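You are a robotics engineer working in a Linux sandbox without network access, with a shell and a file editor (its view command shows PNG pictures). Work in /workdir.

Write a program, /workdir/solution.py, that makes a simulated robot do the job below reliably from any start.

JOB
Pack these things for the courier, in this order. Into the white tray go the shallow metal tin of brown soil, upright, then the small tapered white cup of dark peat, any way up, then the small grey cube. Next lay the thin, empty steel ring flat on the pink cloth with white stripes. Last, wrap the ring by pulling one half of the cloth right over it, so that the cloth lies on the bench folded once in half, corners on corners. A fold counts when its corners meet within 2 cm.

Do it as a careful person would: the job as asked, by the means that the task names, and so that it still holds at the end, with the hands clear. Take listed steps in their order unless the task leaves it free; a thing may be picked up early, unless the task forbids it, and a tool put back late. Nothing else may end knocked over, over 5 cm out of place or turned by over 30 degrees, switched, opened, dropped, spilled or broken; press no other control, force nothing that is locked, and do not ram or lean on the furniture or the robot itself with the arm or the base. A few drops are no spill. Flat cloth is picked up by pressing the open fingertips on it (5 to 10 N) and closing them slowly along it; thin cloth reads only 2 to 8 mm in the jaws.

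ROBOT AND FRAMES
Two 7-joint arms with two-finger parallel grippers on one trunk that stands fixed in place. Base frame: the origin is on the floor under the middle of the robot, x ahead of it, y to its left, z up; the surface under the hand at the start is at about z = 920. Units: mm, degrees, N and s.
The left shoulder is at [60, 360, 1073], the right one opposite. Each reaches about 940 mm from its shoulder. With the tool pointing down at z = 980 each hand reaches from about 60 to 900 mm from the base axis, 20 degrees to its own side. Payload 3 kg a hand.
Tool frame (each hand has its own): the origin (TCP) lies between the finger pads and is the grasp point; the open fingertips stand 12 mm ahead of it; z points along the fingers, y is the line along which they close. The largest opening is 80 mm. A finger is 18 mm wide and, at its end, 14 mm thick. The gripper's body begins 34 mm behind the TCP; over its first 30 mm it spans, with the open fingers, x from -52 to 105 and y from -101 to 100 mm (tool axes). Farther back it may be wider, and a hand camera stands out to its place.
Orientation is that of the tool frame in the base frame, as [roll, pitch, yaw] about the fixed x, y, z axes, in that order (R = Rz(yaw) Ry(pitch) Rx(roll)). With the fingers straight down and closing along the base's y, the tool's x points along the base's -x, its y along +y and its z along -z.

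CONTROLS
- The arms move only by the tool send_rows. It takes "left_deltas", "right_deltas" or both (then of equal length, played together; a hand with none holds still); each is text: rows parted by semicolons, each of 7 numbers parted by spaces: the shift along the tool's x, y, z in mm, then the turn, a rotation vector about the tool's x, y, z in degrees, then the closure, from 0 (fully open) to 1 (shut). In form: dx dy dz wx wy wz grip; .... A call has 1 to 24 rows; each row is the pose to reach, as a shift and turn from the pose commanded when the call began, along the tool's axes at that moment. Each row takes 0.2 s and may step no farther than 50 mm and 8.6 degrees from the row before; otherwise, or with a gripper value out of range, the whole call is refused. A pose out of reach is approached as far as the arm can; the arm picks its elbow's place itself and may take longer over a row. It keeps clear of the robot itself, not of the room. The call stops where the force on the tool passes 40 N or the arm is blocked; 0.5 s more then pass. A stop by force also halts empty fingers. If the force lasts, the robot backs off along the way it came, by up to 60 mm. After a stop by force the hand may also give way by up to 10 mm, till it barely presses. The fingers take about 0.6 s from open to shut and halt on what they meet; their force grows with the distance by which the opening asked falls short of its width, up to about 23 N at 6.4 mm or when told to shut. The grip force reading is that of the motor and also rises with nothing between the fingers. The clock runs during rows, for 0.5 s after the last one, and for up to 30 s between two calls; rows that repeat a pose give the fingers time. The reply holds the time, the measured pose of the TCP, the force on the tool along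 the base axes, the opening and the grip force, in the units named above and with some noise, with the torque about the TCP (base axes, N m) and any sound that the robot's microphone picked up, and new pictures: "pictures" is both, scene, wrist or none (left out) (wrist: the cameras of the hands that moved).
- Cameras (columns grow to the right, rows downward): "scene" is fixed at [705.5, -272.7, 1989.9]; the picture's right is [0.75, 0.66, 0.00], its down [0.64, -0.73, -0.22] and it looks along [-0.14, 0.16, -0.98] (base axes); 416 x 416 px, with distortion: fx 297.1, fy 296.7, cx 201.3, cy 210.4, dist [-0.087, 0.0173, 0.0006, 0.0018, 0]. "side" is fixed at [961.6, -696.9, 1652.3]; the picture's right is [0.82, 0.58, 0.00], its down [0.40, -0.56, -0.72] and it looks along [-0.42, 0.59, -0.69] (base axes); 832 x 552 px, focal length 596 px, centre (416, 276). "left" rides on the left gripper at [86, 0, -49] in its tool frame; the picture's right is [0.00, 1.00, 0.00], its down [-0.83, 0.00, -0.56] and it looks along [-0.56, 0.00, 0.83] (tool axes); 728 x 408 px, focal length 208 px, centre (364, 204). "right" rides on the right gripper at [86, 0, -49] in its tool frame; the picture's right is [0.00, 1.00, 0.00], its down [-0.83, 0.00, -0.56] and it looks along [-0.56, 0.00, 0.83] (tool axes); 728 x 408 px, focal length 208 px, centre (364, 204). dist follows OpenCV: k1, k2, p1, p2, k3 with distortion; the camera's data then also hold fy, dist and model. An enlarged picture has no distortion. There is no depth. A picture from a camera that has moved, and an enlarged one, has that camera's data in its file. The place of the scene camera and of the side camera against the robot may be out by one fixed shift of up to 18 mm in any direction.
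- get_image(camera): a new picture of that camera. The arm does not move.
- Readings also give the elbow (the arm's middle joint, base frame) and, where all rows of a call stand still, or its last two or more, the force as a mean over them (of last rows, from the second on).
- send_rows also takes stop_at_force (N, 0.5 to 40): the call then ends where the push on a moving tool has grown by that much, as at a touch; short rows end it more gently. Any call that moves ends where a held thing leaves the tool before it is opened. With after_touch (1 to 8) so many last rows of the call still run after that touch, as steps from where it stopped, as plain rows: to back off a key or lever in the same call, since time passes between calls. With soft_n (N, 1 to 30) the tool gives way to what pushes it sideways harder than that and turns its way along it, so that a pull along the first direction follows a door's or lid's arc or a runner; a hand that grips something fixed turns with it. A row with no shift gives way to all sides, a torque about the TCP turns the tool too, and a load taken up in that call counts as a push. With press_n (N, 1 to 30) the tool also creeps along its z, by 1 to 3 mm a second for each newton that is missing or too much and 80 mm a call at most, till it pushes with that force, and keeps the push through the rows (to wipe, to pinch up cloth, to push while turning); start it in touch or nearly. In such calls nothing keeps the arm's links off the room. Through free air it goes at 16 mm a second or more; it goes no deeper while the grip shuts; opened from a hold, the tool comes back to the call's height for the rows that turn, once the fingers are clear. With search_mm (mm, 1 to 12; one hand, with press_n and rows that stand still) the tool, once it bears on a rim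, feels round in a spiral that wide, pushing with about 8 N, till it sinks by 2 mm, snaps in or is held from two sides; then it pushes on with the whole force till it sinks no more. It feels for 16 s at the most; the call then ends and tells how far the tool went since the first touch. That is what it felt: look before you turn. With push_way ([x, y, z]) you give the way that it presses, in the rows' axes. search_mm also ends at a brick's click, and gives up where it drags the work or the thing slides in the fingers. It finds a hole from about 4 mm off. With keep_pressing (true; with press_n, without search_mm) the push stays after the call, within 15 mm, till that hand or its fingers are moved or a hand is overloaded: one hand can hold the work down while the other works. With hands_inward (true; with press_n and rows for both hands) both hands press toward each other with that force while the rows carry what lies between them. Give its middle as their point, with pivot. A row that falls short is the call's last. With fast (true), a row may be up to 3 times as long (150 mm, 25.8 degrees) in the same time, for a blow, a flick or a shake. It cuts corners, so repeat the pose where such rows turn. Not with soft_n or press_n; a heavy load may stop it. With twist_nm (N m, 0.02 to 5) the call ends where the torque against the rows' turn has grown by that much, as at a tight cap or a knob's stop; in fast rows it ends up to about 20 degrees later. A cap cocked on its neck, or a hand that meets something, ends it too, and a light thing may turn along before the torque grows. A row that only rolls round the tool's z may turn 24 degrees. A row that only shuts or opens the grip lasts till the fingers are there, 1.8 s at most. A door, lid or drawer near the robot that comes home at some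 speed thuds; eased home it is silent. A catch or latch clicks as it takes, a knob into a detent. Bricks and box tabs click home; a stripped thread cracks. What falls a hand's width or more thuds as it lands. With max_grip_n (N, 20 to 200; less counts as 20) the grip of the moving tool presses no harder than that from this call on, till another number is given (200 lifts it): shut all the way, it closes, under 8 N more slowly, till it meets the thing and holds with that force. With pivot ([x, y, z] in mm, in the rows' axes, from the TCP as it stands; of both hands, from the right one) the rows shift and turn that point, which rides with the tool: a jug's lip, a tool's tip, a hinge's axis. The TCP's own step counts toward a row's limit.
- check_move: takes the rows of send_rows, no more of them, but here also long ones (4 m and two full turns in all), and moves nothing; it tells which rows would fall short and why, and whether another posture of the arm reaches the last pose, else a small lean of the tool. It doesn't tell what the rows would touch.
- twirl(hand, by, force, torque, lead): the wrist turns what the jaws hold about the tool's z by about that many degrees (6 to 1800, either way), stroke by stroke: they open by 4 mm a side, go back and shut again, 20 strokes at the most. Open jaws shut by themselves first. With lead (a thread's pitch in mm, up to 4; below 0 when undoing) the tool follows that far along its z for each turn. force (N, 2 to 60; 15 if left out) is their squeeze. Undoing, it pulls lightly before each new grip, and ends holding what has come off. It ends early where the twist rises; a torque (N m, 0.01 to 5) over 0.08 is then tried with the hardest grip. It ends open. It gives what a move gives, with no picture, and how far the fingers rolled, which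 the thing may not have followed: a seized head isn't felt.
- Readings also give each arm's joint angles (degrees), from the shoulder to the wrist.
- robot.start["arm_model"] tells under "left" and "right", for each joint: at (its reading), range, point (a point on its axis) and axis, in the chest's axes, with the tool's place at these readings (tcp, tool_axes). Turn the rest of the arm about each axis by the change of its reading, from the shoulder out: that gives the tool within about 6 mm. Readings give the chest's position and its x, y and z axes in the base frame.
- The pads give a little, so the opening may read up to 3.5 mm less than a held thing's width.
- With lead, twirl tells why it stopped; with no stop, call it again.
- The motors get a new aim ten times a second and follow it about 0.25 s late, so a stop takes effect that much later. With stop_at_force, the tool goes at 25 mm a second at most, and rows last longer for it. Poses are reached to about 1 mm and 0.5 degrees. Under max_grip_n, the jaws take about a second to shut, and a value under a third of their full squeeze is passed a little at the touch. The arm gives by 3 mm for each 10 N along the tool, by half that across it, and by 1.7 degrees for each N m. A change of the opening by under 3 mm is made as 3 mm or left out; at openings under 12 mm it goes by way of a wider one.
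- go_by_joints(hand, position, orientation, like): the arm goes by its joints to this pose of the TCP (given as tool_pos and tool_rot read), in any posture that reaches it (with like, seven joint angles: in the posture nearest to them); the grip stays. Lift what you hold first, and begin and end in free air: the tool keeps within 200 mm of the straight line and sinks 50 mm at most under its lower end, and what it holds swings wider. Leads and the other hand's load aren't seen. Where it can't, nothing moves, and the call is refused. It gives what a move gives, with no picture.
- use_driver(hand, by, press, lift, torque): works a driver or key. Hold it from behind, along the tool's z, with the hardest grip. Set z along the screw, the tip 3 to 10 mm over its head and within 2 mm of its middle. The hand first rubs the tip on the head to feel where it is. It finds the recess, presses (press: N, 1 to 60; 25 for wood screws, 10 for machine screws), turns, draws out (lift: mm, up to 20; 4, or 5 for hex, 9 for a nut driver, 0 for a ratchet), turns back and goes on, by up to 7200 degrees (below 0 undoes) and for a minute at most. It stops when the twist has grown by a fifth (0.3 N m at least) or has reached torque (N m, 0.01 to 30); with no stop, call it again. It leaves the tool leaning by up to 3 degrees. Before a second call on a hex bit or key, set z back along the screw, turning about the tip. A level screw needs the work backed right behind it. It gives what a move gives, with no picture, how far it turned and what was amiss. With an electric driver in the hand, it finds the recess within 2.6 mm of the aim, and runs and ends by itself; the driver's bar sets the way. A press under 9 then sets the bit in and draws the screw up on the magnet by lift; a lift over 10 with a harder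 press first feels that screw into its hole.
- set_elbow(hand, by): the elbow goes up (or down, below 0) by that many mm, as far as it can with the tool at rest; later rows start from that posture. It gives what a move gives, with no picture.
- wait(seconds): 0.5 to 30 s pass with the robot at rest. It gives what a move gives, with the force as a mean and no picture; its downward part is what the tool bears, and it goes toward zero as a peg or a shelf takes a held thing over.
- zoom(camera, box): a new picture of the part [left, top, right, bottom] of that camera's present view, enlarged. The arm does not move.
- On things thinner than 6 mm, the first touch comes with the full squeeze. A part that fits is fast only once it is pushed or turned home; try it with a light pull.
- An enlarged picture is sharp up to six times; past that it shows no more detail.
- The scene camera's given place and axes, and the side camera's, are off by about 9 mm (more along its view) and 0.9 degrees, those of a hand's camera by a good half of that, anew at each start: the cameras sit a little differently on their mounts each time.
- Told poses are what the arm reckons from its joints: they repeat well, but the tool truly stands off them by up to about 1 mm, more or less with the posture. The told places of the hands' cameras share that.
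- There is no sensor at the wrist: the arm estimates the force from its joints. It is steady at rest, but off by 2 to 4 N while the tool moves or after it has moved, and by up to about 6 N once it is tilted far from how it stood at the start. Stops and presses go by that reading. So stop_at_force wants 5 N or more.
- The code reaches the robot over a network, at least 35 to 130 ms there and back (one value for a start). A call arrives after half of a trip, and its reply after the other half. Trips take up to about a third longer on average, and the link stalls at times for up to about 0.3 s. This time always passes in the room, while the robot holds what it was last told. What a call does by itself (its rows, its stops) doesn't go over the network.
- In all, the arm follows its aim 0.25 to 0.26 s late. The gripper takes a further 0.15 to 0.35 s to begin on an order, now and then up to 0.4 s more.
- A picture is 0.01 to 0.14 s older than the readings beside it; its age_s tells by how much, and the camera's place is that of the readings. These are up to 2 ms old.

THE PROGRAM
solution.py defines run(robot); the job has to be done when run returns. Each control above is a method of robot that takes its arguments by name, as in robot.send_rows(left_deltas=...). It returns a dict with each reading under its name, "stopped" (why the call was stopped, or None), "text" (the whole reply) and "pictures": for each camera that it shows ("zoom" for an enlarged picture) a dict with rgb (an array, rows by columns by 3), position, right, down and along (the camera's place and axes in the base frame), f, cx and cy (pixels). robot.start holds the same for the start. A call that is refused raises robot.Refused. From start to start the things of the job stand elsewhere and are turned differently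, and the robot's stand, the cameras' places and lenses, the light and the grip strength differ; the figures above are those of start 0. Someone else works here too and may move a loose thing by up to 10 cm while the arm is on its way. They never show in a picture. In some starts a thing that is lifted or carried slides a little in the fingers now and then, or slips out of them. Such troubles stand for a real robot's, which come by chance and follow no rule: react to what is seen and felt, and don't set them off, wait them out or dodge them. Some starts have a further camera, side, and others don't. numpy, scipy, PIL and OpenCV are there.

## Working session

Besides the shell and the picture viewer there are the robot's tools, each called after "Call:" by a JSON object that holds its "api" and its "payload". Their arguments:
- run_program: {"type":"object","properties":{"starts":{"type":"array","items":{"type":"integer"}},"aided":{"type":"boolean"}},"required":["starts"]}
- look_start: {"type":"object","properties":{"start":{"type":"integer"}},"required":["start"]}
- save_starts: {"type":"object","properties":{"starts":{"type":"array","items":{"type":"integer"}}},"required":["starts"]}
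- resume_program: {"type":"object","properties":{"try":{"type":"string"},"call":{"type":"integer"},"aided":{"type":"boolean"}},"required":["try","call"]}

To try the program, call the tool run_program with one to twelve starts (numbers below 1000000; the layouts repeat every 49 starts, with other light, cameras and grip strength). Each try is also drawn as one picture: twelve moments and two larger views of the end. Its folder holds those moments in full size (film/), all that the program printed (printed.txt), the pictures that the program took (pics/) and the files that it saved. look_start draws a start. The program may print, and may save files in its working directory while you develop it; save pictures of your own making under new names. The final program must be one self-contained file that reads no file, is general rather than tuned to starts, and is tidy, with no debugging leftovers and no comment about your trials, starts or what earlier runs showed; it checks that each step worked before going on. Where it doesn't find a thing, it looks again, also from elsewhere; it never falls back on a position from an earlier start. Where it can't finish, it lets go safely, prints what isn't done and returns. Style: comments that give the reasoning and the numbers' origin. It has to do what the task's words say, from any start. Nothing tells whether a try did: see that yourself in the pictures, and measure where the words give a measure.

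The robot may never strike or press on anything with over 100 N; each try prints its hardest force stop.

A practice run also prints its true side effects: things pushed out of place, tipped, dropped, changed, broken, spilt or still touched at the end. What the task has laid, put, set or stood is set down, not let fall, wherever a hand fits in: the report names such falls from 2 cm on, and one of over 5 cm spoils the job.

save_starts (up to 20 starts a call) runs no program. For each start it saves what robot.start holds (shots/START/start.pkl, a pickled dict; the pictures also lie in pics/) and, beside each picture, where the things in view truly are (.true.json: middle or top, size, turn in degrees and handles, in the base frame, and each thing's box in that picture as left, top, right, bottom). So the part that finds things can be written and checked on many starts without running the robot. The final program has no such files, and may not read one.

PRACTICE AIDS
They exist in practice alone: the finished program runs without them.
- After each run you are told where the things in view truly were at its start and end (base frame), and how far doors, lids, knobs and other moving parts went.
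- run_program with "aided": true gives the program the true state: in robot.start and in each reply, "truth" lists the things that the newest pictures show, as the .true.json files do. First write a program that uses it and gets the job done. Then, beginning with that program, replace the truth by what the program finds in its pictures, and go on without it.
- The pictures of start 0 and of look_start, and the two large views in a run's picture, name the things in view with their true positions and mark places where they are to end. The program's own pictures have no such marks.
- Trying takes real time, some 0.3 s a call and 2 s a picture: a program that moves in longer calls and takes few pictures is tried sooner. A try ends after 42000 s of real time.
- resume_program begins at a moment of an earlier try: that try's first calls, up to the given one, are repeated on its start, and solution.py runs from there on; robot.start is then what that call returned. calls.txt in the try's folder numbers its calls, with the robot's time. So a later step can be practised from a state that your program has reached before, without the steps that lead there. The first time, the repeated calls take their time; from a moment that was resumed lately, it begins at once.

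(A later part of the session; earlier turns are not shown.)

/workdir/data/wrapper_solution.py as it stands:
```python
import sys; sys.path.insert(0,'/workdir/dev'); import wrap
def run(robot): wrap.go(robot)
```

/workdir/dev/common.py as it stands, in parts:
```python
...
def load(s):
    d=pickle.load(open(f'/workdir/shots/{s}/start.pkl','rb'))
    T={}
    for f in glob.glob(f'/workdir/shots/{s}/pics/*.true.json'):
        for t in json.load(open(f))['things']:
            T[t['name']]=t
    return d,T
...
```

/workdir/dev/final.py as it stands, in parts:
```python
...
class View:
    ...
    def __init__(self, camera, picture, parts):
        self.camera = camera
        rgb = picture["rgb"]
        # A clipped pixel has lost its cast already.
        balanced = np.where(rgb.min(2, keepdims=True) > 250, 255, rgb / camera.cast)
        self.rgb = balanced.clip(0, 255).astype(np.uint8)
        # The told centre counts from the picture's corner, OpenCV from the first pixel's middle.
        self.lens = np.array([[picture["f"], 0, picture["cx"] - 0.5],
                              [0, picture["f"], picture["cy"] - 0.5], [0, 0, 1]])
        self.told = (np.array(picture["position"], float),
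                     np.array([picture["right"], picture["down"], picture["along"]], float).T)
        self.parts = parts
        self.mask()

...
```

Call:
{"api": "run_program", "payload": {"starts": [638,640,642,643,646,652,658,661,664,665,671,676]}}

```text
start 638: the program ran to its end; ended at 151 s after 103 calls; force stops 0; side effects: none; picture: runs/035_start638/film.png
truly, at the start (base frame, mm): wet soil tin middle [386.0, 203.0, 934.0], turned 9.0 degrees; sample tray middle [569.0, 159.0, 935.0], turned 4.0 degrees; peat crucible middle [416.0, 130.0, 940.0], turned 168.0 degrees; test mortar cube middle [422.0, 290.0, 945.0], turned -90.0 degrees; specimen ring middle [817.0, 20.0, 930.0], turned -51.0 degrees; dish cloth middle [511.0, -121.0, 921.0], its own corners [[355.0, 37.0, 921.0], [353.0, -265.0, 921.0], [657.0, -274.0, 921.0], [659.0, 29.0, 921.0]], 100% lying open; island right side top [600.0, -50.0, 920.0], turned -90.0 degrees; rubber bung middle [725.0, 240.0, 934.0], turned -90.0 degrees
truly, at the end (base frame, mm): wet soil tin middle [559.0, 124.0, 938.0], turned 10.0 degrees; sample tray middle [569.0, 159.0, 935.0], turned 4.0 degrees; peat crucible middle [542.0, 190.0, 944.0], turned 123.0 degrees; test mortar cube middle [616.0, 175.0, 949.0], turned -179.0 degrees; specimen ring middle [543.0, -120.0, 931.0], turned -51.0 degrees; dish cloth middle [575.0, -121.0, 924.0], its own corners [[658.0, 23.0, 928.0], [645.0, -262.0, 924.0], [644.0, -274.0, 921.0], [649.0, 29.0, 921.0]], 52% lying open; island right side top [600.0, -50.0, 920.0], turned -90.0 degrees; rubber bung middle [725.0, 240.0, 934.0], turned -90.0 degrees; red clay sample bag middle [870.0, 180.0, 929.0]
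truly, parts that move: core cabinet left drawer slides from 0 (shut) to 360 (open) mm: 0 at the start, 0 to 0 on the way, 0 at the end; core cabinet right drawer slides from 0 (shut) to 360 (open) mm: 0 at the start, 0 to 0 on the way, 0 at the end
Done: finding the things.
Done: the tin into the tray.
Done: the cup into the tray.
Done: the cube into the tray.
Done: the ring onto the cloth.
Done: the fold over the ring.
Done: the last look at the tray.

start 640: the program ran to its end; ended at 167 s after 123 calls; force stops 0; side effects: none; picture: runs/035_start640/film.png
truly, at the start (base frame, mm): wet soil tin middle [355.0, 73.0, 934.0], turned 78.0 degrees; sample tray middle [579.0, 181.0, 935.0], turned -177.0 degrees; peat crucible middle [333.0, 209.0, 940.0], turned 0.0 degrees; test mortar cube middle [488.0, 39.0, 945.0], turned -164.0 degrees; specimen ring middle [711.0, -220.0, 930.0], turned -103.0 degrees; dish cloth middle [511.0, -171.0, 921.0], its own corners [[355.0, -13.0, 921.0], [353.0, -315.0, 921.0], [657.0, -324.0, 921.0], [659.0, -21.0, 921.0]], 100% lying open; island right side top [600.0, -100.0, 920.0], turned -90.0 degrees; rubber bung middle [740.0, 190.0, 934.0], turned -90.0 degrees; red clay sample bag middle [870.0, 130.0, 929.0]; rubber stamp middle [930.0, -170.0, 959.0], turned 0.0 degrees
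truly, at the end (base frame, mm): wet soil tin middle [569.0, 146.0, 938.0], turned 1.0 degrees; sample tray middle [579.0, 181.0, 935.0], turned -177.0 degrees; peat crucible middle [551.0, 214.0, 944.0], turned 1.0 degrees; test mortar cube middle [628.0, 196.0, 949.0], turned -89.0 degrees; specimen ring middle [544.0, -168.0, 931.0], turned -104.0 degrees; dish cloth middle [575.0, -170.0, 924.0], its own corners [[658.0, -24.0, 927.0], [648.0, -312.0, 926.0], [643.0, -323.0, 921.0], [647.0, -20.0, 921.0]], 51% lying open; island right side top [600.0, -100.0, 920.0], turned -90.0 degrees; rubber bung middle [740.0, 190.0, 934.0], turned -90.0 degrees; red clay sample bag middle [870.0, 130.0, 929.0]
truly, parts that move: core cabinet left drawer slides from 0 (shut) to 360 (open) mm: 0 at the start, 0 to 0 on the way, 0 at the end; core cabinet right drawer slides from 0 (shut) to 360 (open) mm: 0 at the start, 0 to 0 on the way, 0 at the end
Done: finding the things.
Trying again: a move was cut short (stopped in row 5 (left hand): the held thing left the tool; the commanded pose is now the measured one).
Done: the tin into the tray.
Done: the cup into the tray.
Done: the cube into the tray.
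Done: the ring onto the cloth.
Done: the fold over the ring.
Done: the last look at the tray.

start 642: the program ran to its end; ended at 148 s after 103 calls; force stops 0; side effects: none; picture: runs/035_start642/film.png
truly, at the start (base frame, mm): wet soil tin middle [435.0, 191.0, 934.0], turned 81.0 degrees; sample tray middle [605.0, 225.0, 935.0], turned -177.0 degrees; peat crucible middle [359.0, 47.0, 940.0], turned 7.0 degrees; test mortar cube middle [424.0, 267.0, 945.0], turned -11.0 degrees; specimen ring middle [767.0, 125.0, 930.0], turned -51.0 degrees; dish cloth middle [561.0, -121.0, 921.0], its own corners [[405.0, 37.0, 921.0], [403.0, -265.0, 921.0], [707.0, -274.0, 921.0], [709.0, 29.0, 921.0]], 100% lying open; island right side top [650.0, -50.0, 920.0], turned -90.0 degrees; rubber bung middle [783.0, 240.0, 934.0], turned -90.0 degrees; red clay sample bag middle [920.0, 180.0, 929.0]
truly, at the end (base frame, mm): wet soil tin middle [595.0, 189.0, 938.0], turned 98.0 degrees; sample tray middle [605.0, 225.0, 935.0], turned -177.0 degrees; peat crucible middle [579.0, 256.0, 944.0], turned -8.0 degrees; test mortar cube middle [653.0, 240.0, 949.0], turned -86.0 degrees; specimen ring middle [524.0, -118.0, 931.0], turned -51.0 degrees; dish cloth middle [492.0, -120.0, 925.0], its own corners [[418.0, 37.0, 921.0], [416.0, -266.0, 921.0], [415.0, -263.0, 931.0], [424.0, 30.0, 924.0]], 51% lying open; island right side top [650.0, -50.0, 920.0], turned -90.0 degrees; rubber bung middle [783.0, 240.0, 934.0], turned -90.0 degrees; red clay sample bag middle [920.0, 180.0, 929.0]
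truly, parts that move: core cabinet left drawer slides from 0 (shut) to 360 (open) mm: 0 at the start, 0 to 0 on the way, 0 at the end; core cabinet right drawer slides from 0 (shut) to 360 (open) mm: 0 at the start, 0 to 0 on the way, 0 at the end
Done: finding the things.
Done: the tin into the tray.
Done: the cup into the tray.
Done: the cube into the tray.
Done: the ring onto the cloth.
Done: the fold over the ring.
Done: the last look at the tray.

start 643: the program ran to its end; ended at 156 s after 103 calls; force stops 0; side effects: none; picture: runs/035_start643/film.png
truly, at the start (base frame, mm): wet soil tin middle [341.0, 278.0, 934.0], turned 123.0 degrees; sample tray middle [575.0, 180.0, 935.0], turned -90.0 degrees; peat crucible middle [321.0, 138.0, 940.0], turned 116.0 degrees; test mortar cube middle [431.0, 116.0, 945.0], turned -66.0 degrees; specimen ring middle [814.0, -5.0, 930.0], turned 180.0 degrees; dish cloth middle [511.0, -121.0, 921.0], its own corners [[355.0, 38.0, 921.0], [353.0, -265.0, 921.0], [657.0, -273.0, 921.0], [659.0, 29.0, 921.0]], 100% lying open; island right side top [600.0, -50.0, 920.0], turned -90.0 degrees; rubber bung middle [735.0, 240.0, 934.0], turned -90.0 degrees; red clay sample bag middle [870.0, 180.0, 929.0]
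truly, at the end (base frame, mm): wet soil tin middle [538.0, 167.0, 938.0], turned 108.0 degrees; sample tray middle [575.0, 180.0, 935.0], turned -90.0 degrees; peat crucible middle [604.0, 155.0, 944.0], turned 146.0 degrees; test mortar cube middle [589.0, 231.0, 949.0], turned 174.0 degrees; specimen ring middle [542.0, -118.0, 931.0], turned 179.0 degrees; dish cloth middle [573.0, -119.0, 925.0], its own corners [[649.0, 29.0, 929.0], [647.0, -258.0, 924.0], [645.0, -271.0, 921.0], [646.0, 32.0, 921.0]], 51% lying open; island right side top [600.0, -50.0, 920.0], turned -90.0 degrees; rubber bung middle [735.0, 240.0, 934.0], turned -90.0 degrees; red clay sample bag middle [870.0, 180.0, 929.0]
truly, parts that move: core cabinet left drawer slides from 0 (shut) to 360 (open) mm: 0 at the start, 0 to 0 on the way, 0 at the end; core cabinet right drawer slides from 0 (shut) to 360 (open) mm: 0 at the start, 0 to 0 on the way, 0 at the end
Done: finding the things.
Done: the tin into the tray.
Done: the cup into the tray.
Done: the cube into the tray.
Done: the ring onto the cloth.
Done: the fold over the ring.
Done: the last look at the tray.

start 646: the program ran to its end; ended at 157 s after 112 calls; force stops 0; side effects: none; picture: runs/035_start646/film.png
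truly, at the start (base frame, mm): wet soil tin middle [386.0, 245.0, 934.0], turned 63.0 degrees; sample tray middle [632.0, 190.0, 935.0], turned 171.0 degrees; peat crucible middle [381.0, 94.0, 940.0], turned -166.0 degrees; test mortar cube middle [486.0, 290.0, 945.0], turned -90.0 degrees; specimen ring middle [873.0, -73.0, 930.0], turned 34.0 degrees; dish cloth middle [561.0, -121.0, 921.0], its own corners [[405.0, 38.0, 921.0], [403.0, -265.0, 921.0], [707.0, -273.0, 921.0], [709.0, 29.0, 921.0]], 100% lying open; island right side top [650.0, -50.0, 920.0], turned -90.0 degrees; rubber bung middle [789.0, 240.0, 934.0], turned -90.0 degrees
truly, at the end (base frame, mm): wet soil tin middle [615.0, 157.0, 938.0], turned 108.0 degrees; sample tray middle [632.0, 190.0, 935.0], turned 171.0 degrees; peat crucible middle [612.0, 228.0, 944.0], turned 148.0 degrees; test mortar cube middle [683.0, 194.0, 949.0], turned 1.0 degrees; specimen ring middle [526.0, -117.0, 931.0], turned 29.0 degrees; dish cloth middle [492.0, -119.0, 925.0], its own corners [[418.0, 38.0, 921.0], [416.0, -265.0, 921.0], [411.0, -259.0, 929.0], [427.0, 33.0, 927.0]], 50% lying open; island right side top [650.0, -50.0, 920.0], turned -90.0 degrees; rubber bung middle [789.0, 240.0, 934.0], turned -90.0 degrees; red clay sample bag middle [920.0, 180.0, 929.0]
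truly, parts that move: core cabinet left drawer slides from 0 (shut) to 360 (open) mm: 0 at the start, 0 to 0 on the way, 0 at the end; core cabinet right drawer slides from 0 (shut) to 360 (open) mm: 0 at the start, 0 to 0 on the way, 0 at the end
Done: finding the things.
Done: the tin into the tray.
Done: the cup into the tray.
Done: the cube into the tray.
Done: the ring onto the cloth.
Done: the fold over the ring.
Done: the last look at the tray.

start 652: the program ran to its end; ended at 147 s after 103 calls; force stops 0; side effects: none; picture: runs/035_start652/film.png
truly, at the start (base frame, mm): wet soil tin middle [387.0, 73.0, 934.0], turned 179.0 degrees; sample tray middle [526.0, 215.0, 935.0], turned -167.0 degrees; peat crucible middle [267.0, 135.0, 940.0], turned 37.0 degrees; test mortar cube middle [277.0, 252.0, 945.0], turned -63.0 degrees; specimen ring middle [724.0, -166.0, 930.0], turned -118.0 degrees; dish cloth middle [461.0, -121.0, 921.0], its own corners [[305.0, 37.0, 921.0], [303.0, -265.0, 921.0], [607.0, -274.0, 921.0], [609.0, 29.0, 921.0]], 100% lying open; island right side top [550.0, -50.0, 920.0], turned -90.0 degrees; rubber bung middle [676.0, 240.0, 934.0], turned -90.0 degrees; red clay sample bag middle [820.0, 180.0, 929.0]; rubber stamp middle [880.0, -120.0, 959.0], turned 0.0 degrees
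truly, at the end (base frame, mm): wet soil tin middle [522.0, 177.0, 938.0], turned 119.0 degrees; sample tray middle [526.0, 215.0, 935.0], turned -167.0 degrees; peat crucible middle [492.0, 239.0, 944.0], turned 22.0 degrees; test mortar cube middle [569.0, 238.0, 949.0], turned 13.0 degrees; specimen ring middle [492.0, -118.0, 931.0], turned -118.0 degrees; dish cloth middle [523.0, -122.0, 925.0], its own corners [[605.0, 24.0, 923.0], [594.0, -264.0, 924.0], [595.0, -272.0, 921.0], [596.0, 30.0, 921.0]], 52% lying open; island right side top [550.0, -50.0, 920.0], turned -90.0 degrees; rubber bung middle [676.0, 240.0, 934.0], turned -90.0 degrees; red clay sample bag middle [820.0, 180.0, 929.0]
truly, parts that move: core cabinet left drawer slides from 0 (shut) to 360 (open) mm: 0 at the start, 0 to 0 on the way, 0 at the end; core cabinet right drawer slides from 0 (shut) to 360 (open) mm: 0 at the start, 0 to 0 on the way, 0 at the end
Done: finding the things.
Done: the tin into the tray.
Done: the cup into the tray.
Done: the cube into the tray.
Done: the ring onto the cloth.
Done: the fold over the ring.
Done: the last look at the tray.

start 658: the program ran to its end; ended at 86 s after 54 calls; force stops 0; side effects: oven tin tipped; picture: runs/035_start658/film.png
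truly, at the start (base frame, mm): wet soil tin middle [377.0, 262.0, 934.0], turned -156.0 degrees; sample tray middle [539.0, 69.0, 935.0], turned 75.0 degrees; peat crucible middle [370.0, 46.0, 940.0], turned 150.0 degrees; test mortar cube middle [367.0, 371.0, 945.0], turned -29.0 degrees; specimen ring middle [844.0, -150.0, 930.0], turned -63.0 degrees; dish cloth middle [561.0, -221.0, 921.0], its own corners [[405.0, -62.0, 921.0], [403.0, -365.0, 921.0], [707.0, -373.0, 921.0], [709.0, -71.0, 921.0]], 100% lying open; island right side top [650.0, -150.0, 920.0], turned -90.0 degrees; rubber bung middle [766.0, 140.0, 934.0], turned -90.0 degrees
truly, at the end (base frame, mm): wet soil tin middle [444.0, 115.0, 951.0], turned 144.0 degrees; sample tray middle [539.0, 69.0, 935.0], turned 75.0 degrees; peat crucible middle [370.0, 46.0, 940.0], turned 150.0 degrees; test mortar cube middle [367.0, 371.0, 945.0], turned -29.0 degrees; specimen ring middle [844.0, -150.0, 930.0], turned -63.0 degrees; dish cloth middle [561.0, -221.0, 921.0], its own corners [[405.0, -62.0, 921.0], [403.0, -365.0, 921.0], [707.0, -373.0, 921.0], [709.0, -71.0, 921.0]], 100% lying open; island right side top [650.0, -150.0, 920.0], turned -90.0 degrees; rubber stamp middle [980.0, -220.0, 959.0], turned 0.0 degrees
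Done: finding the things.
Trying again: a move was cut short (stopped in row 10 (left hand): the held thing left the tool; the commanded pose is now the measured one).
Not done: the tin into the tray; the cup into the tray; the cube into the tray; the ring onto the cloth; the fold over the ring; the last look at the tray. Reason: the tin is not to be seen.

start 661: the program ran to its end; ended at 145 s after 103 calls; force stops 0; side effects: none; picture: runs/035_start661/film.png
truly, at the start (base frame, mm): wet soil tin middle [432.0, 154.0, 934.0], turned 10.0 degrees; sample tray middle [682.0, 141.0, 935.0], turned -168.0 degrees; peat crucible middle [516.0, 31.0, 940.0], turned -90.0 degrees; test mortar cube middle [519.0, 240.0, 945.0], turned -90.0 degrees; specimen ring middle [850.0, -196.0, 930.0], turned 24.0 degrees; dish cloth middle [611.0, -171.0, 921.0], its own corners [[455.0, -13.0, 921.0], [453.0, -315.0, 921.0], [757.0, -324.0, 921.0], [759.0, -21.0, 921.0]], 100% lying open; island right side top [700.0, -100.0, 920.0], turned -90.0 degrees; rubber bung middle [821.0, 190.0, 934.0], turned -90.0 degrees
truly, at the end (base frame, mm): wet soil tin middle [676.0, 102.0, 938.0], turned -79.0 degrees; sample tray middle [682.0, 141.0, 935.0], turned -168.0 degrees; peat crucible middle [649.0, 165.0, 944.0], turned -105.0 degrees; test mortar cube middle [726.0, 160.0, 949.0], turned 14.0 degrees; specimen ring middle [572.0, -167.0, 931.0], turned 13.0 degrees; dish cloth middle [540.0, -169.0, 925.0], its own corners [[468.0, -12.0, 921.0], [466.0, -316.0, 921.0], [459.0, -310.0, 928.0], [475.0, -16.0, 925.0]], 51% lying open; island right side top [700.0, -100.0, 920.0], turned -90.0 degrees; rubber bung middle [821.0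, 190.0, 934.0], turned -90.0 degrees; red clay sample bag middle [970.0, 130.0, 929.0]
truly, parts that move: core cabinet left drawer slides from 0 (shut) to 360 (open) mm: 0 at the start, 0 to 0 on the way, 0 at the end; core cabinet right drawer slides from 0 (shut) to 360 (open) mm: 0 at the start, 0 to 0 on the way, 0 at the end
Done: finding the things.
Done: the tin into the tray.
Done: the cup into the tray.
Done: the cube into the tray.
Done: the ring onto the cloth.
Done: the fold over the ring.
Done: the last look at the tray.

start 664: the program ran to its end; ended at 150 s after 104 calls; force stops 0; side effects: none; picture: runs/035_start664/film.png
truly, at the start (base frame, mm): wet soil tin middle [442.0, 91.0, 934.0], turned -74.0 degrees; sample tray middle [580.0, 63.0, 935.0], turned -90.0 degrees; peat crucible middle [365.0, -13.0, 940.0], turned 75.0 degrees; test mortar cube middle [375.0, 398.0, 945.0], turned 72.0 degrees; specimen ring middle [726.0, 0.0, 930.0], turned -89.0 degrees; dish cloth middle [561.0, -221.0, 921.0], its own corners [[405.0, -63.0, 921.0], [403.0, -365.0, 921.0], [707.0, -374.0, 921.0], [709.0, -71.0, 921.0]], 100% lying open; island right side top [650.0, -150.0, 920.0], turned -90.0 degrees; rubber bung middle [740.0, 123.0, 934.0], turned -90.0 degrees
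truly, at the end (base frame, mm): wet soil tin middle [545.0, 58.0, 938.0], turned -74.0 degrees; sample tray middle [580.0, 63.0, 935.0], turned -90.0 degrees; peat crucible middle [612.0, 36.0, 944.0], turned 30.0 degrees; test mortar cube middle [603.0, 103.0, 949.0], turned 12.0 degrees; specimen ring middle [522.0, -217.0, 931.0], turned -90.0 degrees; dish cloth middle [490.0, -220.0, 925.0], its own corners [[416.0, -63.0, 921.0], [414.0, -366.0, 921.0], [413.0, -363.0, 929.0], [421.0, -69.0, 924.0]], 50% lying open; island right side top [650.0, -150.0, 920.0], turned -90.0 degrees; rubber bung middle [740.0, 123.0, 934.0], turned -90.0 degrees; red clay sample bag middle [920.0, 80.0, 929.0]
truly, parts that move: core cabinet right drawer slides from 0 (shut) to 360 (open) mm: 0 at the start, 0 to 0 on the way, 0 at the end; core cabinet left drawer slides from 0 (shut) to 360 (open) mm: 0 at the start, 0 to 0 on the way, 0 at the end
Done: finding the things.
Done: the tin into the tray.
Done: the cup into the tray.
Done: the cube into the tray.
Done: the ring onto the cloth.
Done: the fold over the ring.
Done: the last look at the tray.

start 665: the program ran to its end; ended at 178 s after 116 calls; force stops 0; side effects: none; picture: runs/035_start665/film.png
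truly, at the start (base frame, mm): wet soil tin middle [474.0, 198.0, 934.0], turned 127.0 degrees; sample tray middle [643.0, 145.0, 935.0], turned 87.0 degrees; peat crucible middle [380.0, 78.0, 940.0], turned 167.0 degrees; test mortar cube middle [374.0, 509.0, 945.0], turned 95.0 degrees; specimen ring middle [855.0, -251.0, 930.0], turned 174.0 degrees; dish cloth middle [561.0, -121.0, 921.0], its own corners [[405.0, 38.0, 921.0], [403.0, -265.0, 921.0], [707.0, -273.0, 921.0], [709.0, 29.0, 921.0]], 100% lying open; island right side top [650.0, -50.0, 920.0], turned -90.0 degrees; rubber bung middle [790.0, 240.0, 934.0], turned -90.0 degrees
truly, at the end (base frame, mm): wet soil tin middle [608.0, 134.0, 938.0], turned 127.0 degrees; sample tray middle [643.0, 145.0, 935.0], turned 87.0 degrees; peat crucible middle [673.0, 118.0, 944.0], turned -162.0 degrees; test mortar cube middle [657.0, 193.0, 949.0], turned -11.0 degrees; specimen ring middle [591.0, -118.0, 931.0], turned 175.0 degrees; dish cloth middle [623.0, -122.0, 925.0], its own corners [[704.0, 22.0, 925.0], [693.0, -264.0, 924.0], [695.0, -273.0, 921.0], [698.0, 30.0, 921.0]], 52% lying open; island right side top [650.0, -50.0, 920.0], turned -90.0 degrees; rubber bung middle [790.0, 240.0, 934.0], turned -90.0 degrees; red clay sample bag middle [920.0, 180.0, 929.0]
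truly, parts that move: core cabinet left drawer slides from 0 (shut) to 360 (open) mm: 0 at the start, 0 to 0 on the way, 0 at the end; core cabinet right drawer slides from 0 (shut) to 360 (open) mm: 0 at the start, 0 to 0 on the way, 0 at the end
Done: finding the things.
Done: the tin into the tray.
Done: the cup into the tray.
Trying again: the hand met something on its way down to the cube.
Done: the cube into the tray.
Done: the ring onto the cloth.
Done: the fold over the ring.
Done: the last look at the tray.

start 671: the program ran to its end; ended at 170 s after 116 calls; force stops 0; side effects: none; picture: runs/035_start671/film.png
truly, at the start (base frame, mm): wet soil tin middle [330.0, 265.0, 934.0], turned -75.0 degrees; sample tray middle [535.0, 146.0, 935.0], turned -83.0 degrees; peat crucible middle [322.0, 100.0, 940.0], turned -177.0 degrees; test mortar cube middle [341.0, 503.0, 945.0], turned 84.0 degrees; specimen ring middle [732.0, 19.0, 930.0], turned 86.0 degrees; dish cloth middle [511.0, -121.0, 921.0], its own corners [[355.0, 37.0, 921.0], [353.0, -265.0, 921.0], [657.0, -274.0, 921.0], [659.0, 29.0, 921.0]], 100% lying open; island right side top [600.0, -50.0, 920.0], turned -90.0 degrees; rubber bung middle [713.0, 240.0, 934.0], turned -90.0 degrees; red clay sample bag middle [870.0, 180.0, 929.0]
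truly, at the end (base frame, mm): wet soil tin middle [502.0, 129.0, 938.0], turned -75.0 degrees; sample tray middle [535.0, 146.0, 935.0], turned -83.0 degrees; peat crucible middle [569.0, 125.0, 944.0], turned -148.0 degrees; test mortar cube middle [553.0, 190.0, 949.0], turned 9.0 degrees; specimen ring middle [542.0, -118.0, 931.0], turned 87.0 degrees; dish cloth middle [573.0, -122.0, 925.0], its own corners [[657.0, 22.0, 926.0], [640.0, -267.0, 924.0], [645.0, -273.0, 921.0], [647.0, 30.0, 921.0]], 52% lying open; island right side top [600.0, -50.0, 920.0], turned -90.0 degrees; rubber bung middle [713.0, 240.0, 934.0], turned -90.0 degrees; red clay sample bag middle [870.0, 180.0, 929.0]
truly, parts that move: core cabinet left drawer slides from 0 (shut) to 360 (open) mm: 0 at the start, 0 to 0 on the way, 0 at the end; core cabinet right drawer slides from 0 (shut) to 360 (open) mm: 0 at the start, 0 to 0 on the way, 0 at the end
Done: finding the things.
Done: the tin into the tray.
Done: the cup into the tray.
Done: the cube into the tray.
Done: the ring onto the cloth.
Done: the fold over the ring.
Done: the last look at the tray.

start 676: the program ran to its end; ended at 166 s after 103 calls; force stops 0; side effects: none; picture: runs/035_start676/film.png
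truly, at the start (base frame, mm): wet soil tin middle [469.0, 110.0, 934.0], turned -46.0 degrees; sample tray middle [656.0, 144.0, 935.0], turned 2.0 degrees; peat crucible middle [416.0, -156.0, 940.0], turned 75.0 degrees; test mortar cube middle [492.0, 202.0, 945.0], turned 3.0 degrees; specimen ring middle [826.0, -34.0, 930.0], turned 66.0 degrees; dish cloth middle [611.0, -171.0, 921.0], its own corners [[455.0, -13.0, 921.0], [453.0, -315.0, 921.0], [757.0, -324.0, 921.0], [759.0, -21.0, 921.0]], 100% lying open; island right side top [700.0, -100.0, 920.0], turned -90.0 degrees; rubber bung middle [817.0, 190.0, 934.0], turned -90.0 degrees
truly, at the end (base frame, mm): wet soil tin middle [645.0, 111.0, 938.0], turned -166.0 degrees; sample tray middle [656.0, 144.0, 935.0], turned 2.0 degrees; peat crucible middle [631.0, 173.0, 944.0], turned 135.0 degrees; test mortar cube middle [704.0, 160.0, 949.0], turned 4.0 degrees; specimen ring middle [575.0, -167.0, 931.0], turned 67.0 degrees; dish cloth middle [541.0, -170.0, 925.0], its own corners [[467.0, -14.0, 921.0], [466.0, -317.0, 921.0], [463.0, -313.0, 929.0], [472.0, -21.0, 924.0]], 51% lying open; island right side top [700.0, -100.0, 920.0], turned -90.0 degrees; rubber bung middle [817.0, 190.0, 934.0], turned -90.0 degrees; red clay sample bag middle [970.0, 130.0, 929.0]
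truly, parts that move: core cabinet left drawer slides from 0 (shut) to 360 (open) mm: 0 at the start, 0 to 0 on the way, 0 at the end; core cabinet right drawer slides from 0 (shut) to 360 (open) mm: 0 at the start, 0 to 0 on the way, 0 at the end
Done: finding the things.
Done: the tin into the tray.
Done: the cup into the tray.
Done: the cube into the tray.
Done: the ring onto the cloth.
Done: the fold over the ring.
Done: the last look at the tray.
```

```bash
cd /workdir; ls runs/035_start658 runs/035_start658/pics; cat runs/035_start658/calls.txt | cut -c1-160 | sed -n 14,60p
```

```text
runs/035_start658:
calls.txt
film
film.png
pics
printed.txt
solution.py

runs/035_start658/pics:
000_left.json
000_left.png
000_right.json
000_right.png
000_scene.json
000_scene.png
000_side.json
000_side.png
001_zoom.json
001_zoom.png
003_left.json
003_left.png
004_right.json
004_right.png
005_zoom.json
005_zoom.png
008_left.json
008_left.png
009_right.json
009_right.png
010_zoom.json
010_zoom.png
015_left.json
015_left.png
016_zoom.json
016_zoom.png
030_left.json
030_left.png
031_zoom.json
031_zoom.png
034_left.json
034_left.png
035_zoom.json
035_zoom.png
040_left.json
040_left.png
041_zoom.json
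041_zoom.png
045_left.json
045_left.png
046_zoom.json
046_zoom.png
050_right.json
050_right.png
051_zoom.json
051_zoom.png
055_left.json
055_left.png
056_zoom.json
056_zoom.png
060_left.json
060_left.png
061_zoom.json
061_zoom.png
065_right.json
065_right.png
066_zoom.json
066_zoom.png
14 19.9 s zoom
15 24.6 s send_rows
16 26.3 s send_rows
17 28.1 s send_rows
18 28.7 s check_move
19 31.8 s send_rows
20 33.0 s send_rows
21 34.5 s send_rows
22 35.3 s send_rows
23 35.5 s check_move
24 38.1 s send_rows
25 38.2 s get_image
26 38.4 s zoom
27 40.5 s check_move
28 42.9 s send_rows
29 43.0 s get_image
30 43.2 s zoom
31 46.3 s check_move
32 48.3 s send_rows
33 48.4 s get_image
34 48.6 s zoom
35 52.6 s check_move
36 55.2 s send_rows
37 55.3 s get_image
38 55.5 s zoom
39 59.1 s check_move
40 62.7 s send_rows
41 62.8 s get_image
42 62.9 s zoom
43 66.2 s check_move
44 69.8 s send_rows
45 69.9 s get_image
46 70.1 s zoom
47 74.7 s check_move
48 77.9 s send_rows
49 78.0 s get_image
50 78.1 s zoom
51 82.0 s check_move
52 86.2 s send_rows
53 86.3 s get_image
54 86.4 s zoom
```

View /workdir/runs/035_start658/film.png

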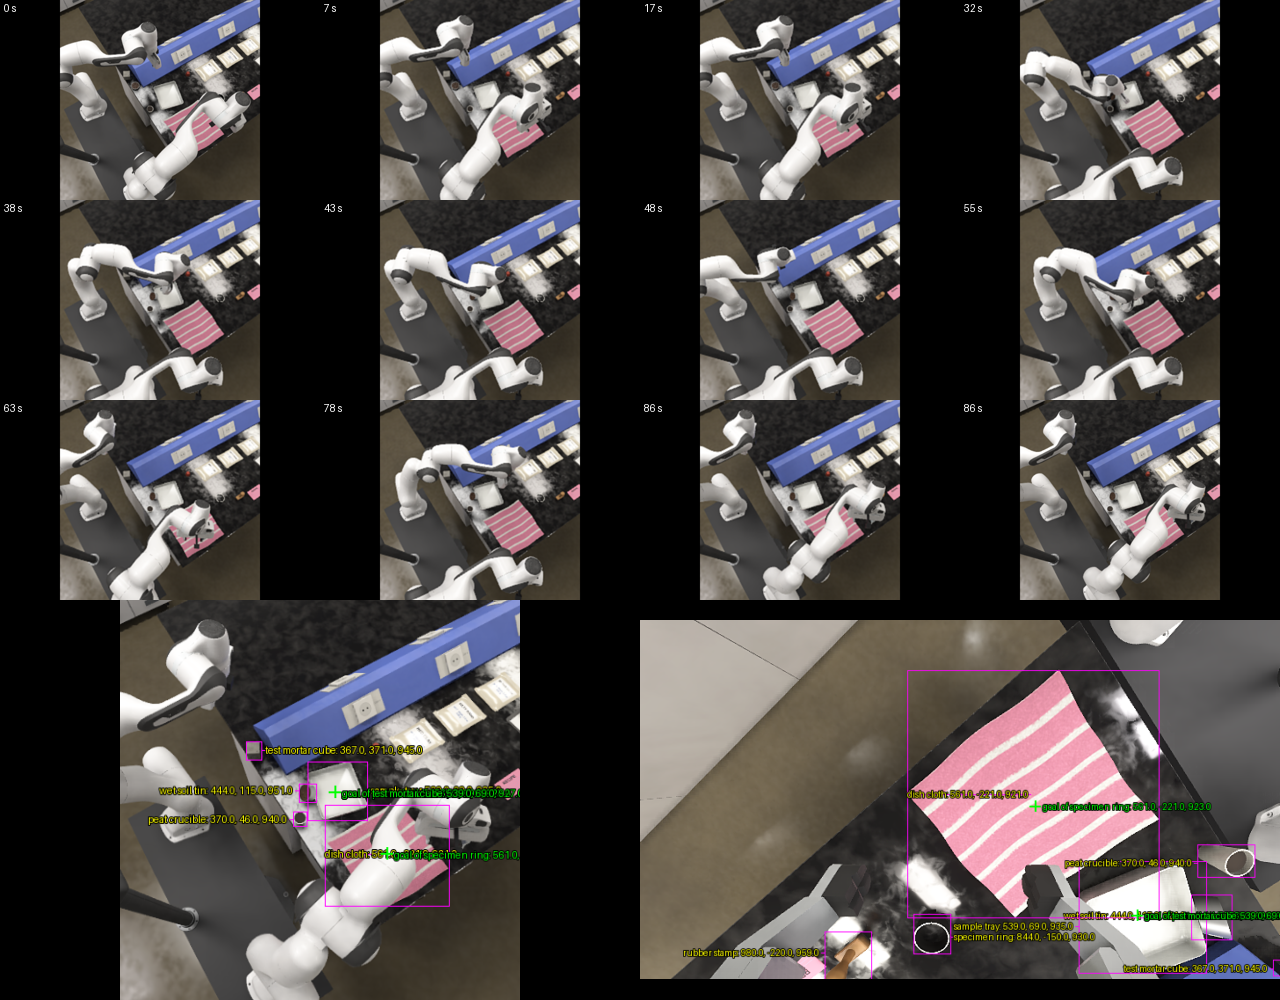

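```bash
cd /workdir/dev; mkdir -p ../data/p658; cp ../runs/035_start658/pics/* ../data/p658/; cat > t_crop.py <<'E'
import json,numpy as np,cv2,glob,sys
d=sys.argv[1]; X0=np.array(eval(sys.argv[2])); first=int(sys.argv[3]); out=[]
for f in sorted(glob.glob(d+'/*.png')):
    if int(f.split('/')[-1][:3])<first: continue
    p=json.load(open(f[:-3]+'json')); rgb=cv2.imread(f)
    q=np.array([p['right'],p['down'],p['along']])@(X0-p['position']); u,v=p['f']*q[:2]/q[2]+[p['cx'],p['cy']]; r=p['f']*75/q[2]
    if not(0<u<rgb.shape[1] and 0<v<rgb.shape[0]) or q[2]<0: continue
    im=cv2.resize(cv2.getRectSubPix(rgb,(int(2*r),int(2*r)),(float(u),float(v))),(300,300),interpolation=cv2.INTER_CUBIC)
    cv2.putText(im,f.split('/')[-1][:-4],(5,20),0,.6,(0,255,255),2); out.append(im)
out=out[:12]; out+=[0*out[0]]*(-len(out)%4)
cv2.imwrite('/workdir/view/crop.png',np.vstack([np.hstack(out[i:i+4]) for i in range(0,len(out),4)]))
E
python t_crop.py ../data/p658 444,115,951 30
```

```text
(no output)
```

View /workdir/view/crop.png

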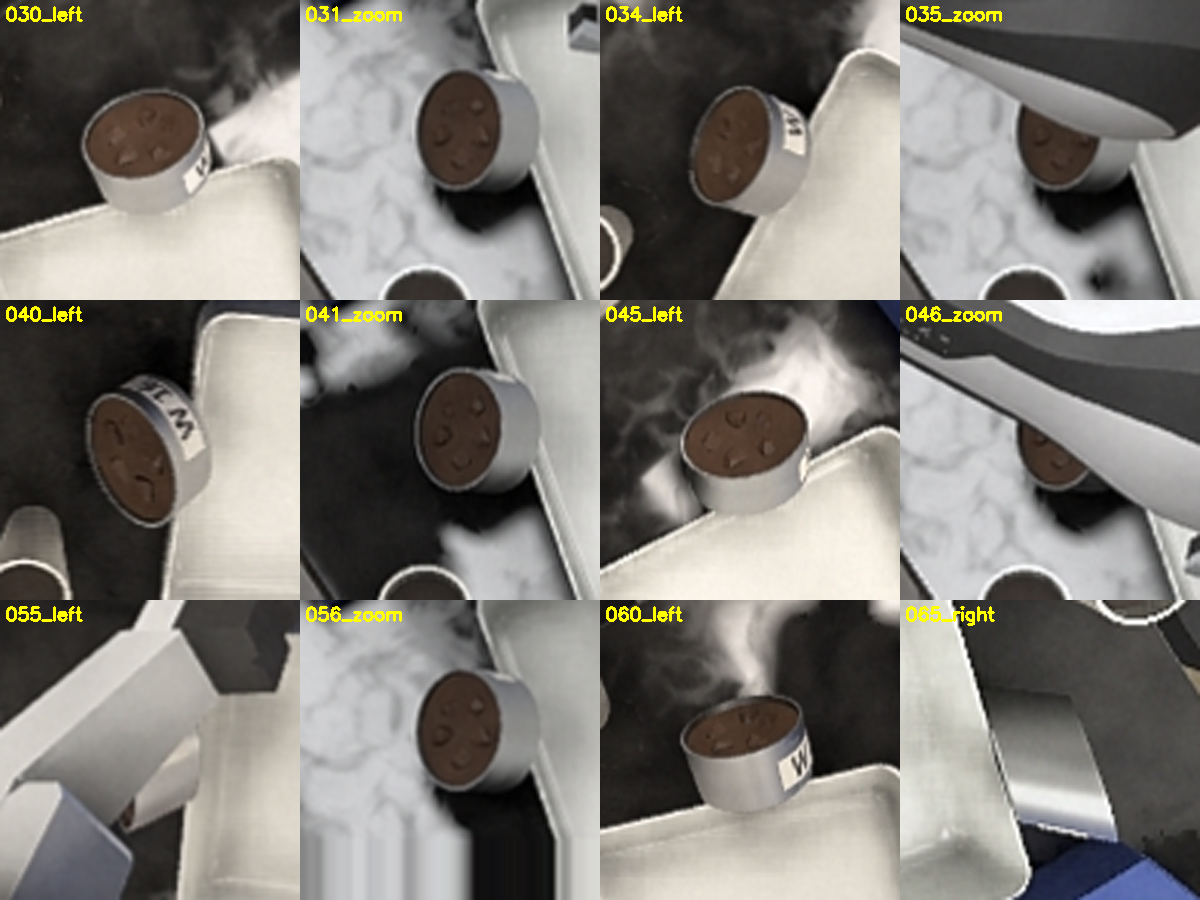

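```bash
cd /workdir/dev; cp ../data/wrapper_solution.py ../solution.py; cat replay.py; cat t_ly7.py; cat x_fault.py; cat faults.json
```

```text
"""Offline: rebuild calibrated views for each picture of a recorded run."""
import pickle, numpy as np, cv2, wrap
from common import sheet
G={'log':lambda *a:None,'__name__':'__main__'}; exec(wrap.source(),G); globals().update({k:v for k,v in G.items() if k not in('wrap','__name__')}); wrapa=G['wrap']
np.set_printoptions(precision=1,suppress=True,linewidth=200)
def views_of(path):
    C=pickle.load(open(path,'rb'))
    class R: start=C[0][2]
    rig=Rig(R); V={}
    first=[rig.view(h,C[0][2]['pictures'][h]) for h in HANDS]
    for n,(name,k,r) in enumerate(C):
        if 'left_tool_pos' in r: rig.note(r)
        if name=='get_image' and k['camera'] in HANDS: V[n]=rig.view(k['camera'],r['pictures'][k['camera']])
        if name=='zoom': V[n]=View(rig.cameras[k['camera']],r['pictures']['zoom'],rig.parts())
        if n==9:
            S=first+list(V.values()); calibrate(S,pink_corners(S,AREA_MIDDLE,AREA_HALF,3).mean(0))
    return C,V
def up(im): return np.ascontiguousarray(im.transpose(1,0,2)[::-1,::-1] if im.ndim==3 else im.T[::-1,::-1])
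from t_ly3 import *
import t_lie
for c in [('027',s,'cup') for s in (2,5,80,82)]+[('022',s,'cup') for s in (52,103,211,269)]:
    if c[0]=='022':
        V,T=t_lie.case(c[1],49,'peat crucible'); C=pickle.load(open(f'/workdir/data/runs/022_{c[1]}.pkl','rb')); TT={}
        for n in range(50):
            for t in C[n][2].get('truth',[]): TT[t['name']]=t
        O=[Thing(k,np.array(TT[n]['centre'][:2]),TT[n]['yaw']) for k,n in((TIN,'wet soil tin'),(TRAY,'sample tray'))]
    else: V,T,O,p=case(*c)
    tray=[o for o in O if o.kind is TRAY][0]
    for n in (4,16):
      print(c,n,'in' if tray.beside(np.array(T['centre']))<0 else 'out',[ (round(float(a.score),2),int(norm(a.xy-T['centre'][:2])),int(tray.beside(a.xy))) for a in (spot(k,V[:n],tray.xy,55,O,TRAY_FLOOR) for k in SHAPES[CUP][1:])])
"""Whole job with one injected fault (faults.json: start -> fault), to try the recovery paths."""
import os, json, numpy as np
def entry(robot,G):
    globals().update({k:v for k,v in G.items() if not k.startswith('__')})
    s=os.getcwd().split('start')[-1]; fault=json.load(open('/workdir/dev/faults.json')).get(s,['none']); log('FAULT',fault); state={'on':True}
    put,swing,press=Job.put,Job.swing,Job.press
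    def bad_put(job,hand,kind,grip):
        rig=job.rig
        if state['on'] and kind.name==fault[1]:
            state['on']=False
            tray=job.things[TRAY]; P,N=tray.outline(); P=P+tray.xy; q=abs((P-tray.xy)@spin(tray.yaw))
            ok=np.all([t.beside(P)>60 for k,t in job.things.items() if k not in(TRAY,kind)],0)&(job.fixed[2].gap(np.c_[P,np.full(len(P),925)])>70)&(q.min(1)<45)
            i=np.where(ok,norm(P-grip[:2]),1e9).argmin()
            pose=opened(np.r_[P[i]+fault[2]*heading(N[i])+grip[:2]-job.things[kind].xy,grip[2]+CARRY,grip[3:]],0)
            rig.move({hand:route(hand,rig.pose[hand],pose,job.obstacles(kind),0,rig.load[hand],job.ground)},STEADY)
            rig.jaws(hand,80); robot.wait(seconds=0.5); job.rise(hand,kind); rig.jaws(hand,0)
            raise Trouble('injected drop')
        put(job,hand,kind,grip)
    def bad_swing(job,fold,ends,first,last):
        if state['on'] and first<=fault[2]<=last:
            state['on']=False
            if fault[2]>first: swing(job,fold,ends,first,fault[2])
            job.rig.play({h:opened(job.rig.pose[h],20)[None] for h in fault[1]}); job.rig.play({h:opened(job.rig.pose[h],0)[None] for h in fault[1]})
            first=fault[2]
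        swing(job,fold,ends,first,last)
    if fault[0]=='drop':
        Job.put=bad_put; pack=Job.pack; Job.lay_ring=Job.wrap_ring=Job.check_tray=lambda j:None
        order=['tin','cup','cube']; Job.pack=lambda j,k: pack(j,k) if order.index(k.name)<=order.index(fault[1]) else None
    if fault[0]=='cloth':
        Job.swing=bad_swing; Job.pack=Job.check_tray=lambda *a:None
    run(robot)
{"57": ["drop", "tin", -10], "59": ["drop", "tin", -5], "63": ["drop", "tin", 5], "66": ["drop", "tin", 9], "67": ["drop", "tin", 14], "69": ["drop", "tin", -15], "74": ["drop", "tin", 19], "78": ["drop", "tin", 1], "2": ["drop", "cup", 12], "5": ["drop", "cup", 8], "80": ["drop", "cup", -6], "82": ["drop", "cup", 4]}
```

Call:
{"api": "run_program", "payload": {"starts": [658,665,671], "aided": true}}

```text
start 658: the program ran to its end; ended at 157 s after 104 calls; force stops 0; side effects: none; picture: runs/036_start658/film.png
truly, at the start (base frame, mm): wet soil tin middle [377.0, 262.0, 934.0], turned -156.0 degrees; sample tray middle [539.0, 69.0, 935.0], turned 75.0 degrees; peat crucible middle [370.0, 46.0, 940.0], turned 150.0 degrees; test mortar cube middle [367.0, 371.0, 945.0], turned -29.0 degrees; specimen ring middle [844.0, -150.0, 930.0], turned -63.0 degrees; dish cloth middle [561.0, -221.0, 921.0], its own corners [[405.0, -62.0, 921.0], [403.0, -365.0, 921.0], [707.0, -373.0, 921.0], [709.0, -71.0, 921.0]], 100% lying open; island right side top [650.0, -150.0, 920.0], turned -90.0 degrees; rubber bung middle [766.0, 140.0, 934.0], turned -90.0 degrees
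truly, at the end (base frame, mm): wet soil tin middle [569.0, 49.0, 938.0], turned 156.0 degrees; sample tray middle [539.0, 69.0, 935.0], turned 75.0 degrees; peat crucible middle [498.0, 53.0, 944.0], turned 164.0 degrees; test mortar cube middle [529.0, 113.0, 949.0], turned -115.0 degrees; specimen ring middle [523.0, -217.0, 931.0], turned -63.0 degrees; dish cloth middle [490.0, -221.0, 925.0], its own corners [[419.0, -62.0, 921.0], [416.0, -366.0, 921.0], [413.0, -365.0, 930.0], [419.0, -72.0, 924.0]], 51% lying open; island right side top [650.0, -150.0, 920.0], turned -90.0 degrees; rubber bung middle [766.0, 140.0, 934.0], turned -90.0 degrees; red clay sample bag middle [920.0, 80.0, 929.0]
truly, parts that move: core cabinet left drawer slides from 0 (shut) to 360 (open) mm: 0 at the start, 0 to 0 on the way, 0 at the end; core cabinet right drawer slides from 0 (shut) to 360 (open) mm: 0 at the start, 0 to 0 on the way, 0 at the end
ok Done: finding the things.
 Done: the tin into the tray.
 Done: the cup into the tray.
 Done: the cube into the tray.
 Done: the ring onto the cloth.
 Done: the fold over the ring.
 Done: the last look at the tray.

start 665: the program ran to its end; ended at 149 s after 104 calls; force stops 0; side effects: none; picture: runs/036_start665/film.png
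truly, at the start (base frame, mm): wet soil tin middle [474.0, 198.0, 934.0], turned 127.0 degrees; sample tray middle [643.0, 145.0, 935.0], turned 87.0 degrees; peat crucible middle [380.0, 78.0, 940.0], turned 167.0 degrees; test mortar cube middle [374.0, 509.0, 945.0], turned 95.0 degrees; specimen ring middle [855.0, -251.0, 930.0], turned 174.0 degrees; dish cloth middle [561.0, -121.0, 921.0], its own corners [[405.0, 38.0, 921.0], [403.0, -265.0, 921.0], [707.0, -273.0, 921.0], [709.0, 29.0, 921.0]], 100% lying open; island right side top [650.0, -50.0, 920.0], turned -90.0 degrees; rubber bung middle [790.0, 240.0, 934.0], turned -90.0 degrees
truly, at the end (base frame, mm): wet soil tin middle [608.0, 134.0, 938.0], turned 127.0 degrees; sample tray middle [643.0, 145.0, 935.0], turned 87.0 degrees; peat crucible middle [673.0, 118.0, 944.0], turned -177.0 degrees; test mortar cube middle [668.0, 186.0, 949.0], turned 5.0 degrees; specimen ring middle [590.0, -119.0, 931.0], turned 177.0 degrees; dish cloth middle [622.0, -122.0, 925.0], its own corners [[702.0, 24.0, 925.0], [692.0, -263.0, 924.0], [694.0, -274.0, 921.0], [697.0, 29.0, 921.0]], 52% lying open; island right side top [650.0, -50.0, 920.0], turned -90.0 degrees; rubber bung middle [790.0, 240.0, 934.0], turned -90.0 degrees; red clay sample bag middle [920.0, 180.0, 929.0]
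truly, parts that move: core cabinet left drawer slides from 0 (shut) to 360 (open) mm: 0 at the start, 0 to 0 on the way, 0 at the end; core cabinet right drawer slides from 0 (shut) to 360 (open) mm: 0 at the start, 0 to 0 on the way, 0 at the end
ok Done: finding the things.
 Done: the tin into the tray.
 Done: the cup into the tray.
 Done: the cube into the tray.
 Done: the ring onto the cloth.
 Done: the fold over the ring.
 Done: the last look at the tray.

start 671: the program ran to its end; ended at 125 s after 97 calls; force stops 0; side effects: test mortar tipped; test mortar on the floor; test mortar was dropped, not set down; picture: runs/036_start671/film.png
truly, at the start (base frame, mm): wet soil tin middle [330.0, 265.0, 934.0], turned -75.0 degrees; sample tray middle [535.0, 146.0, 935.0], turned -83.0 degrees; peat crucible middle [322.0, 100.0, 940.0], turned -177.0 degrees; test mortar cube middle [341.0, 503.0, 945.0], turned 84.0 degrees; specimen ring middle [732.0, 19.0, 930.0], turned 86.0 degrees; dish cloth middle [511.0, -121.0, 921.0], its own corners [[355.0, 37.0, 921.0], [353.0, -265.0, 921.0], [657.0, -274.0, 921.0], [659.0, 29.0, 921.0]], 100% lying open; island right side top [600.0, -50.0, 920.0], turned -90.0 degrees; rubber bung middle [713.0, 240.0, 934.0], turned -90.0 degrees; red clay sample bag middle [870.0, 180.0, 929.0]
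truly, at the end (base frame, mm): wet soil tin middle [503.0, 128.0, 938.0], turned -76.0 degrees; sample tray middle [535.0, 146.0, 935.0], turned -83.0 degrees; peat crucible middle [577.0, 124.0, 944.0], turned -133.0 degrees; test mortar cube middle [349.0, 217.0, 25.0], turned 55.0 degrees; specimen ring middle [732.0, 19.0, 930.0], turned 86.0 degrees; dish cloth middle [511.0, -121.0, 921.0], its own corners [[355.0, 37.0, 921.0], [353.0, -265.0, 921.0], [657.0, -274.0, 921.0], [659.0, 29.0, 921.0]], 100% lying open; island right side top [600.0, -50.0, 920.0], turned -90.0 degrees; rubber stamp middle [930.0, -120.0, 959.0], turned 0.0 degrees
truly, parts that move: core cabinet left drawer slides from 0 (shut) to 360 (open) mm: 0 at the start, 0 to 0 on the way, 0 at the end
ok Done: finding the things.
 Done: the tin into the tray.
 Done: the cup into the tray.
 Trying again: a move was cut short (stopped in row 6 (left hand): the held thing left the tool; the commanded pose is now the measured one).
 Not done: the cube into the tray; the ring onto the cloth; the fold over the ring; the last look at the tray. Reason: the cube is not to be seen.
```

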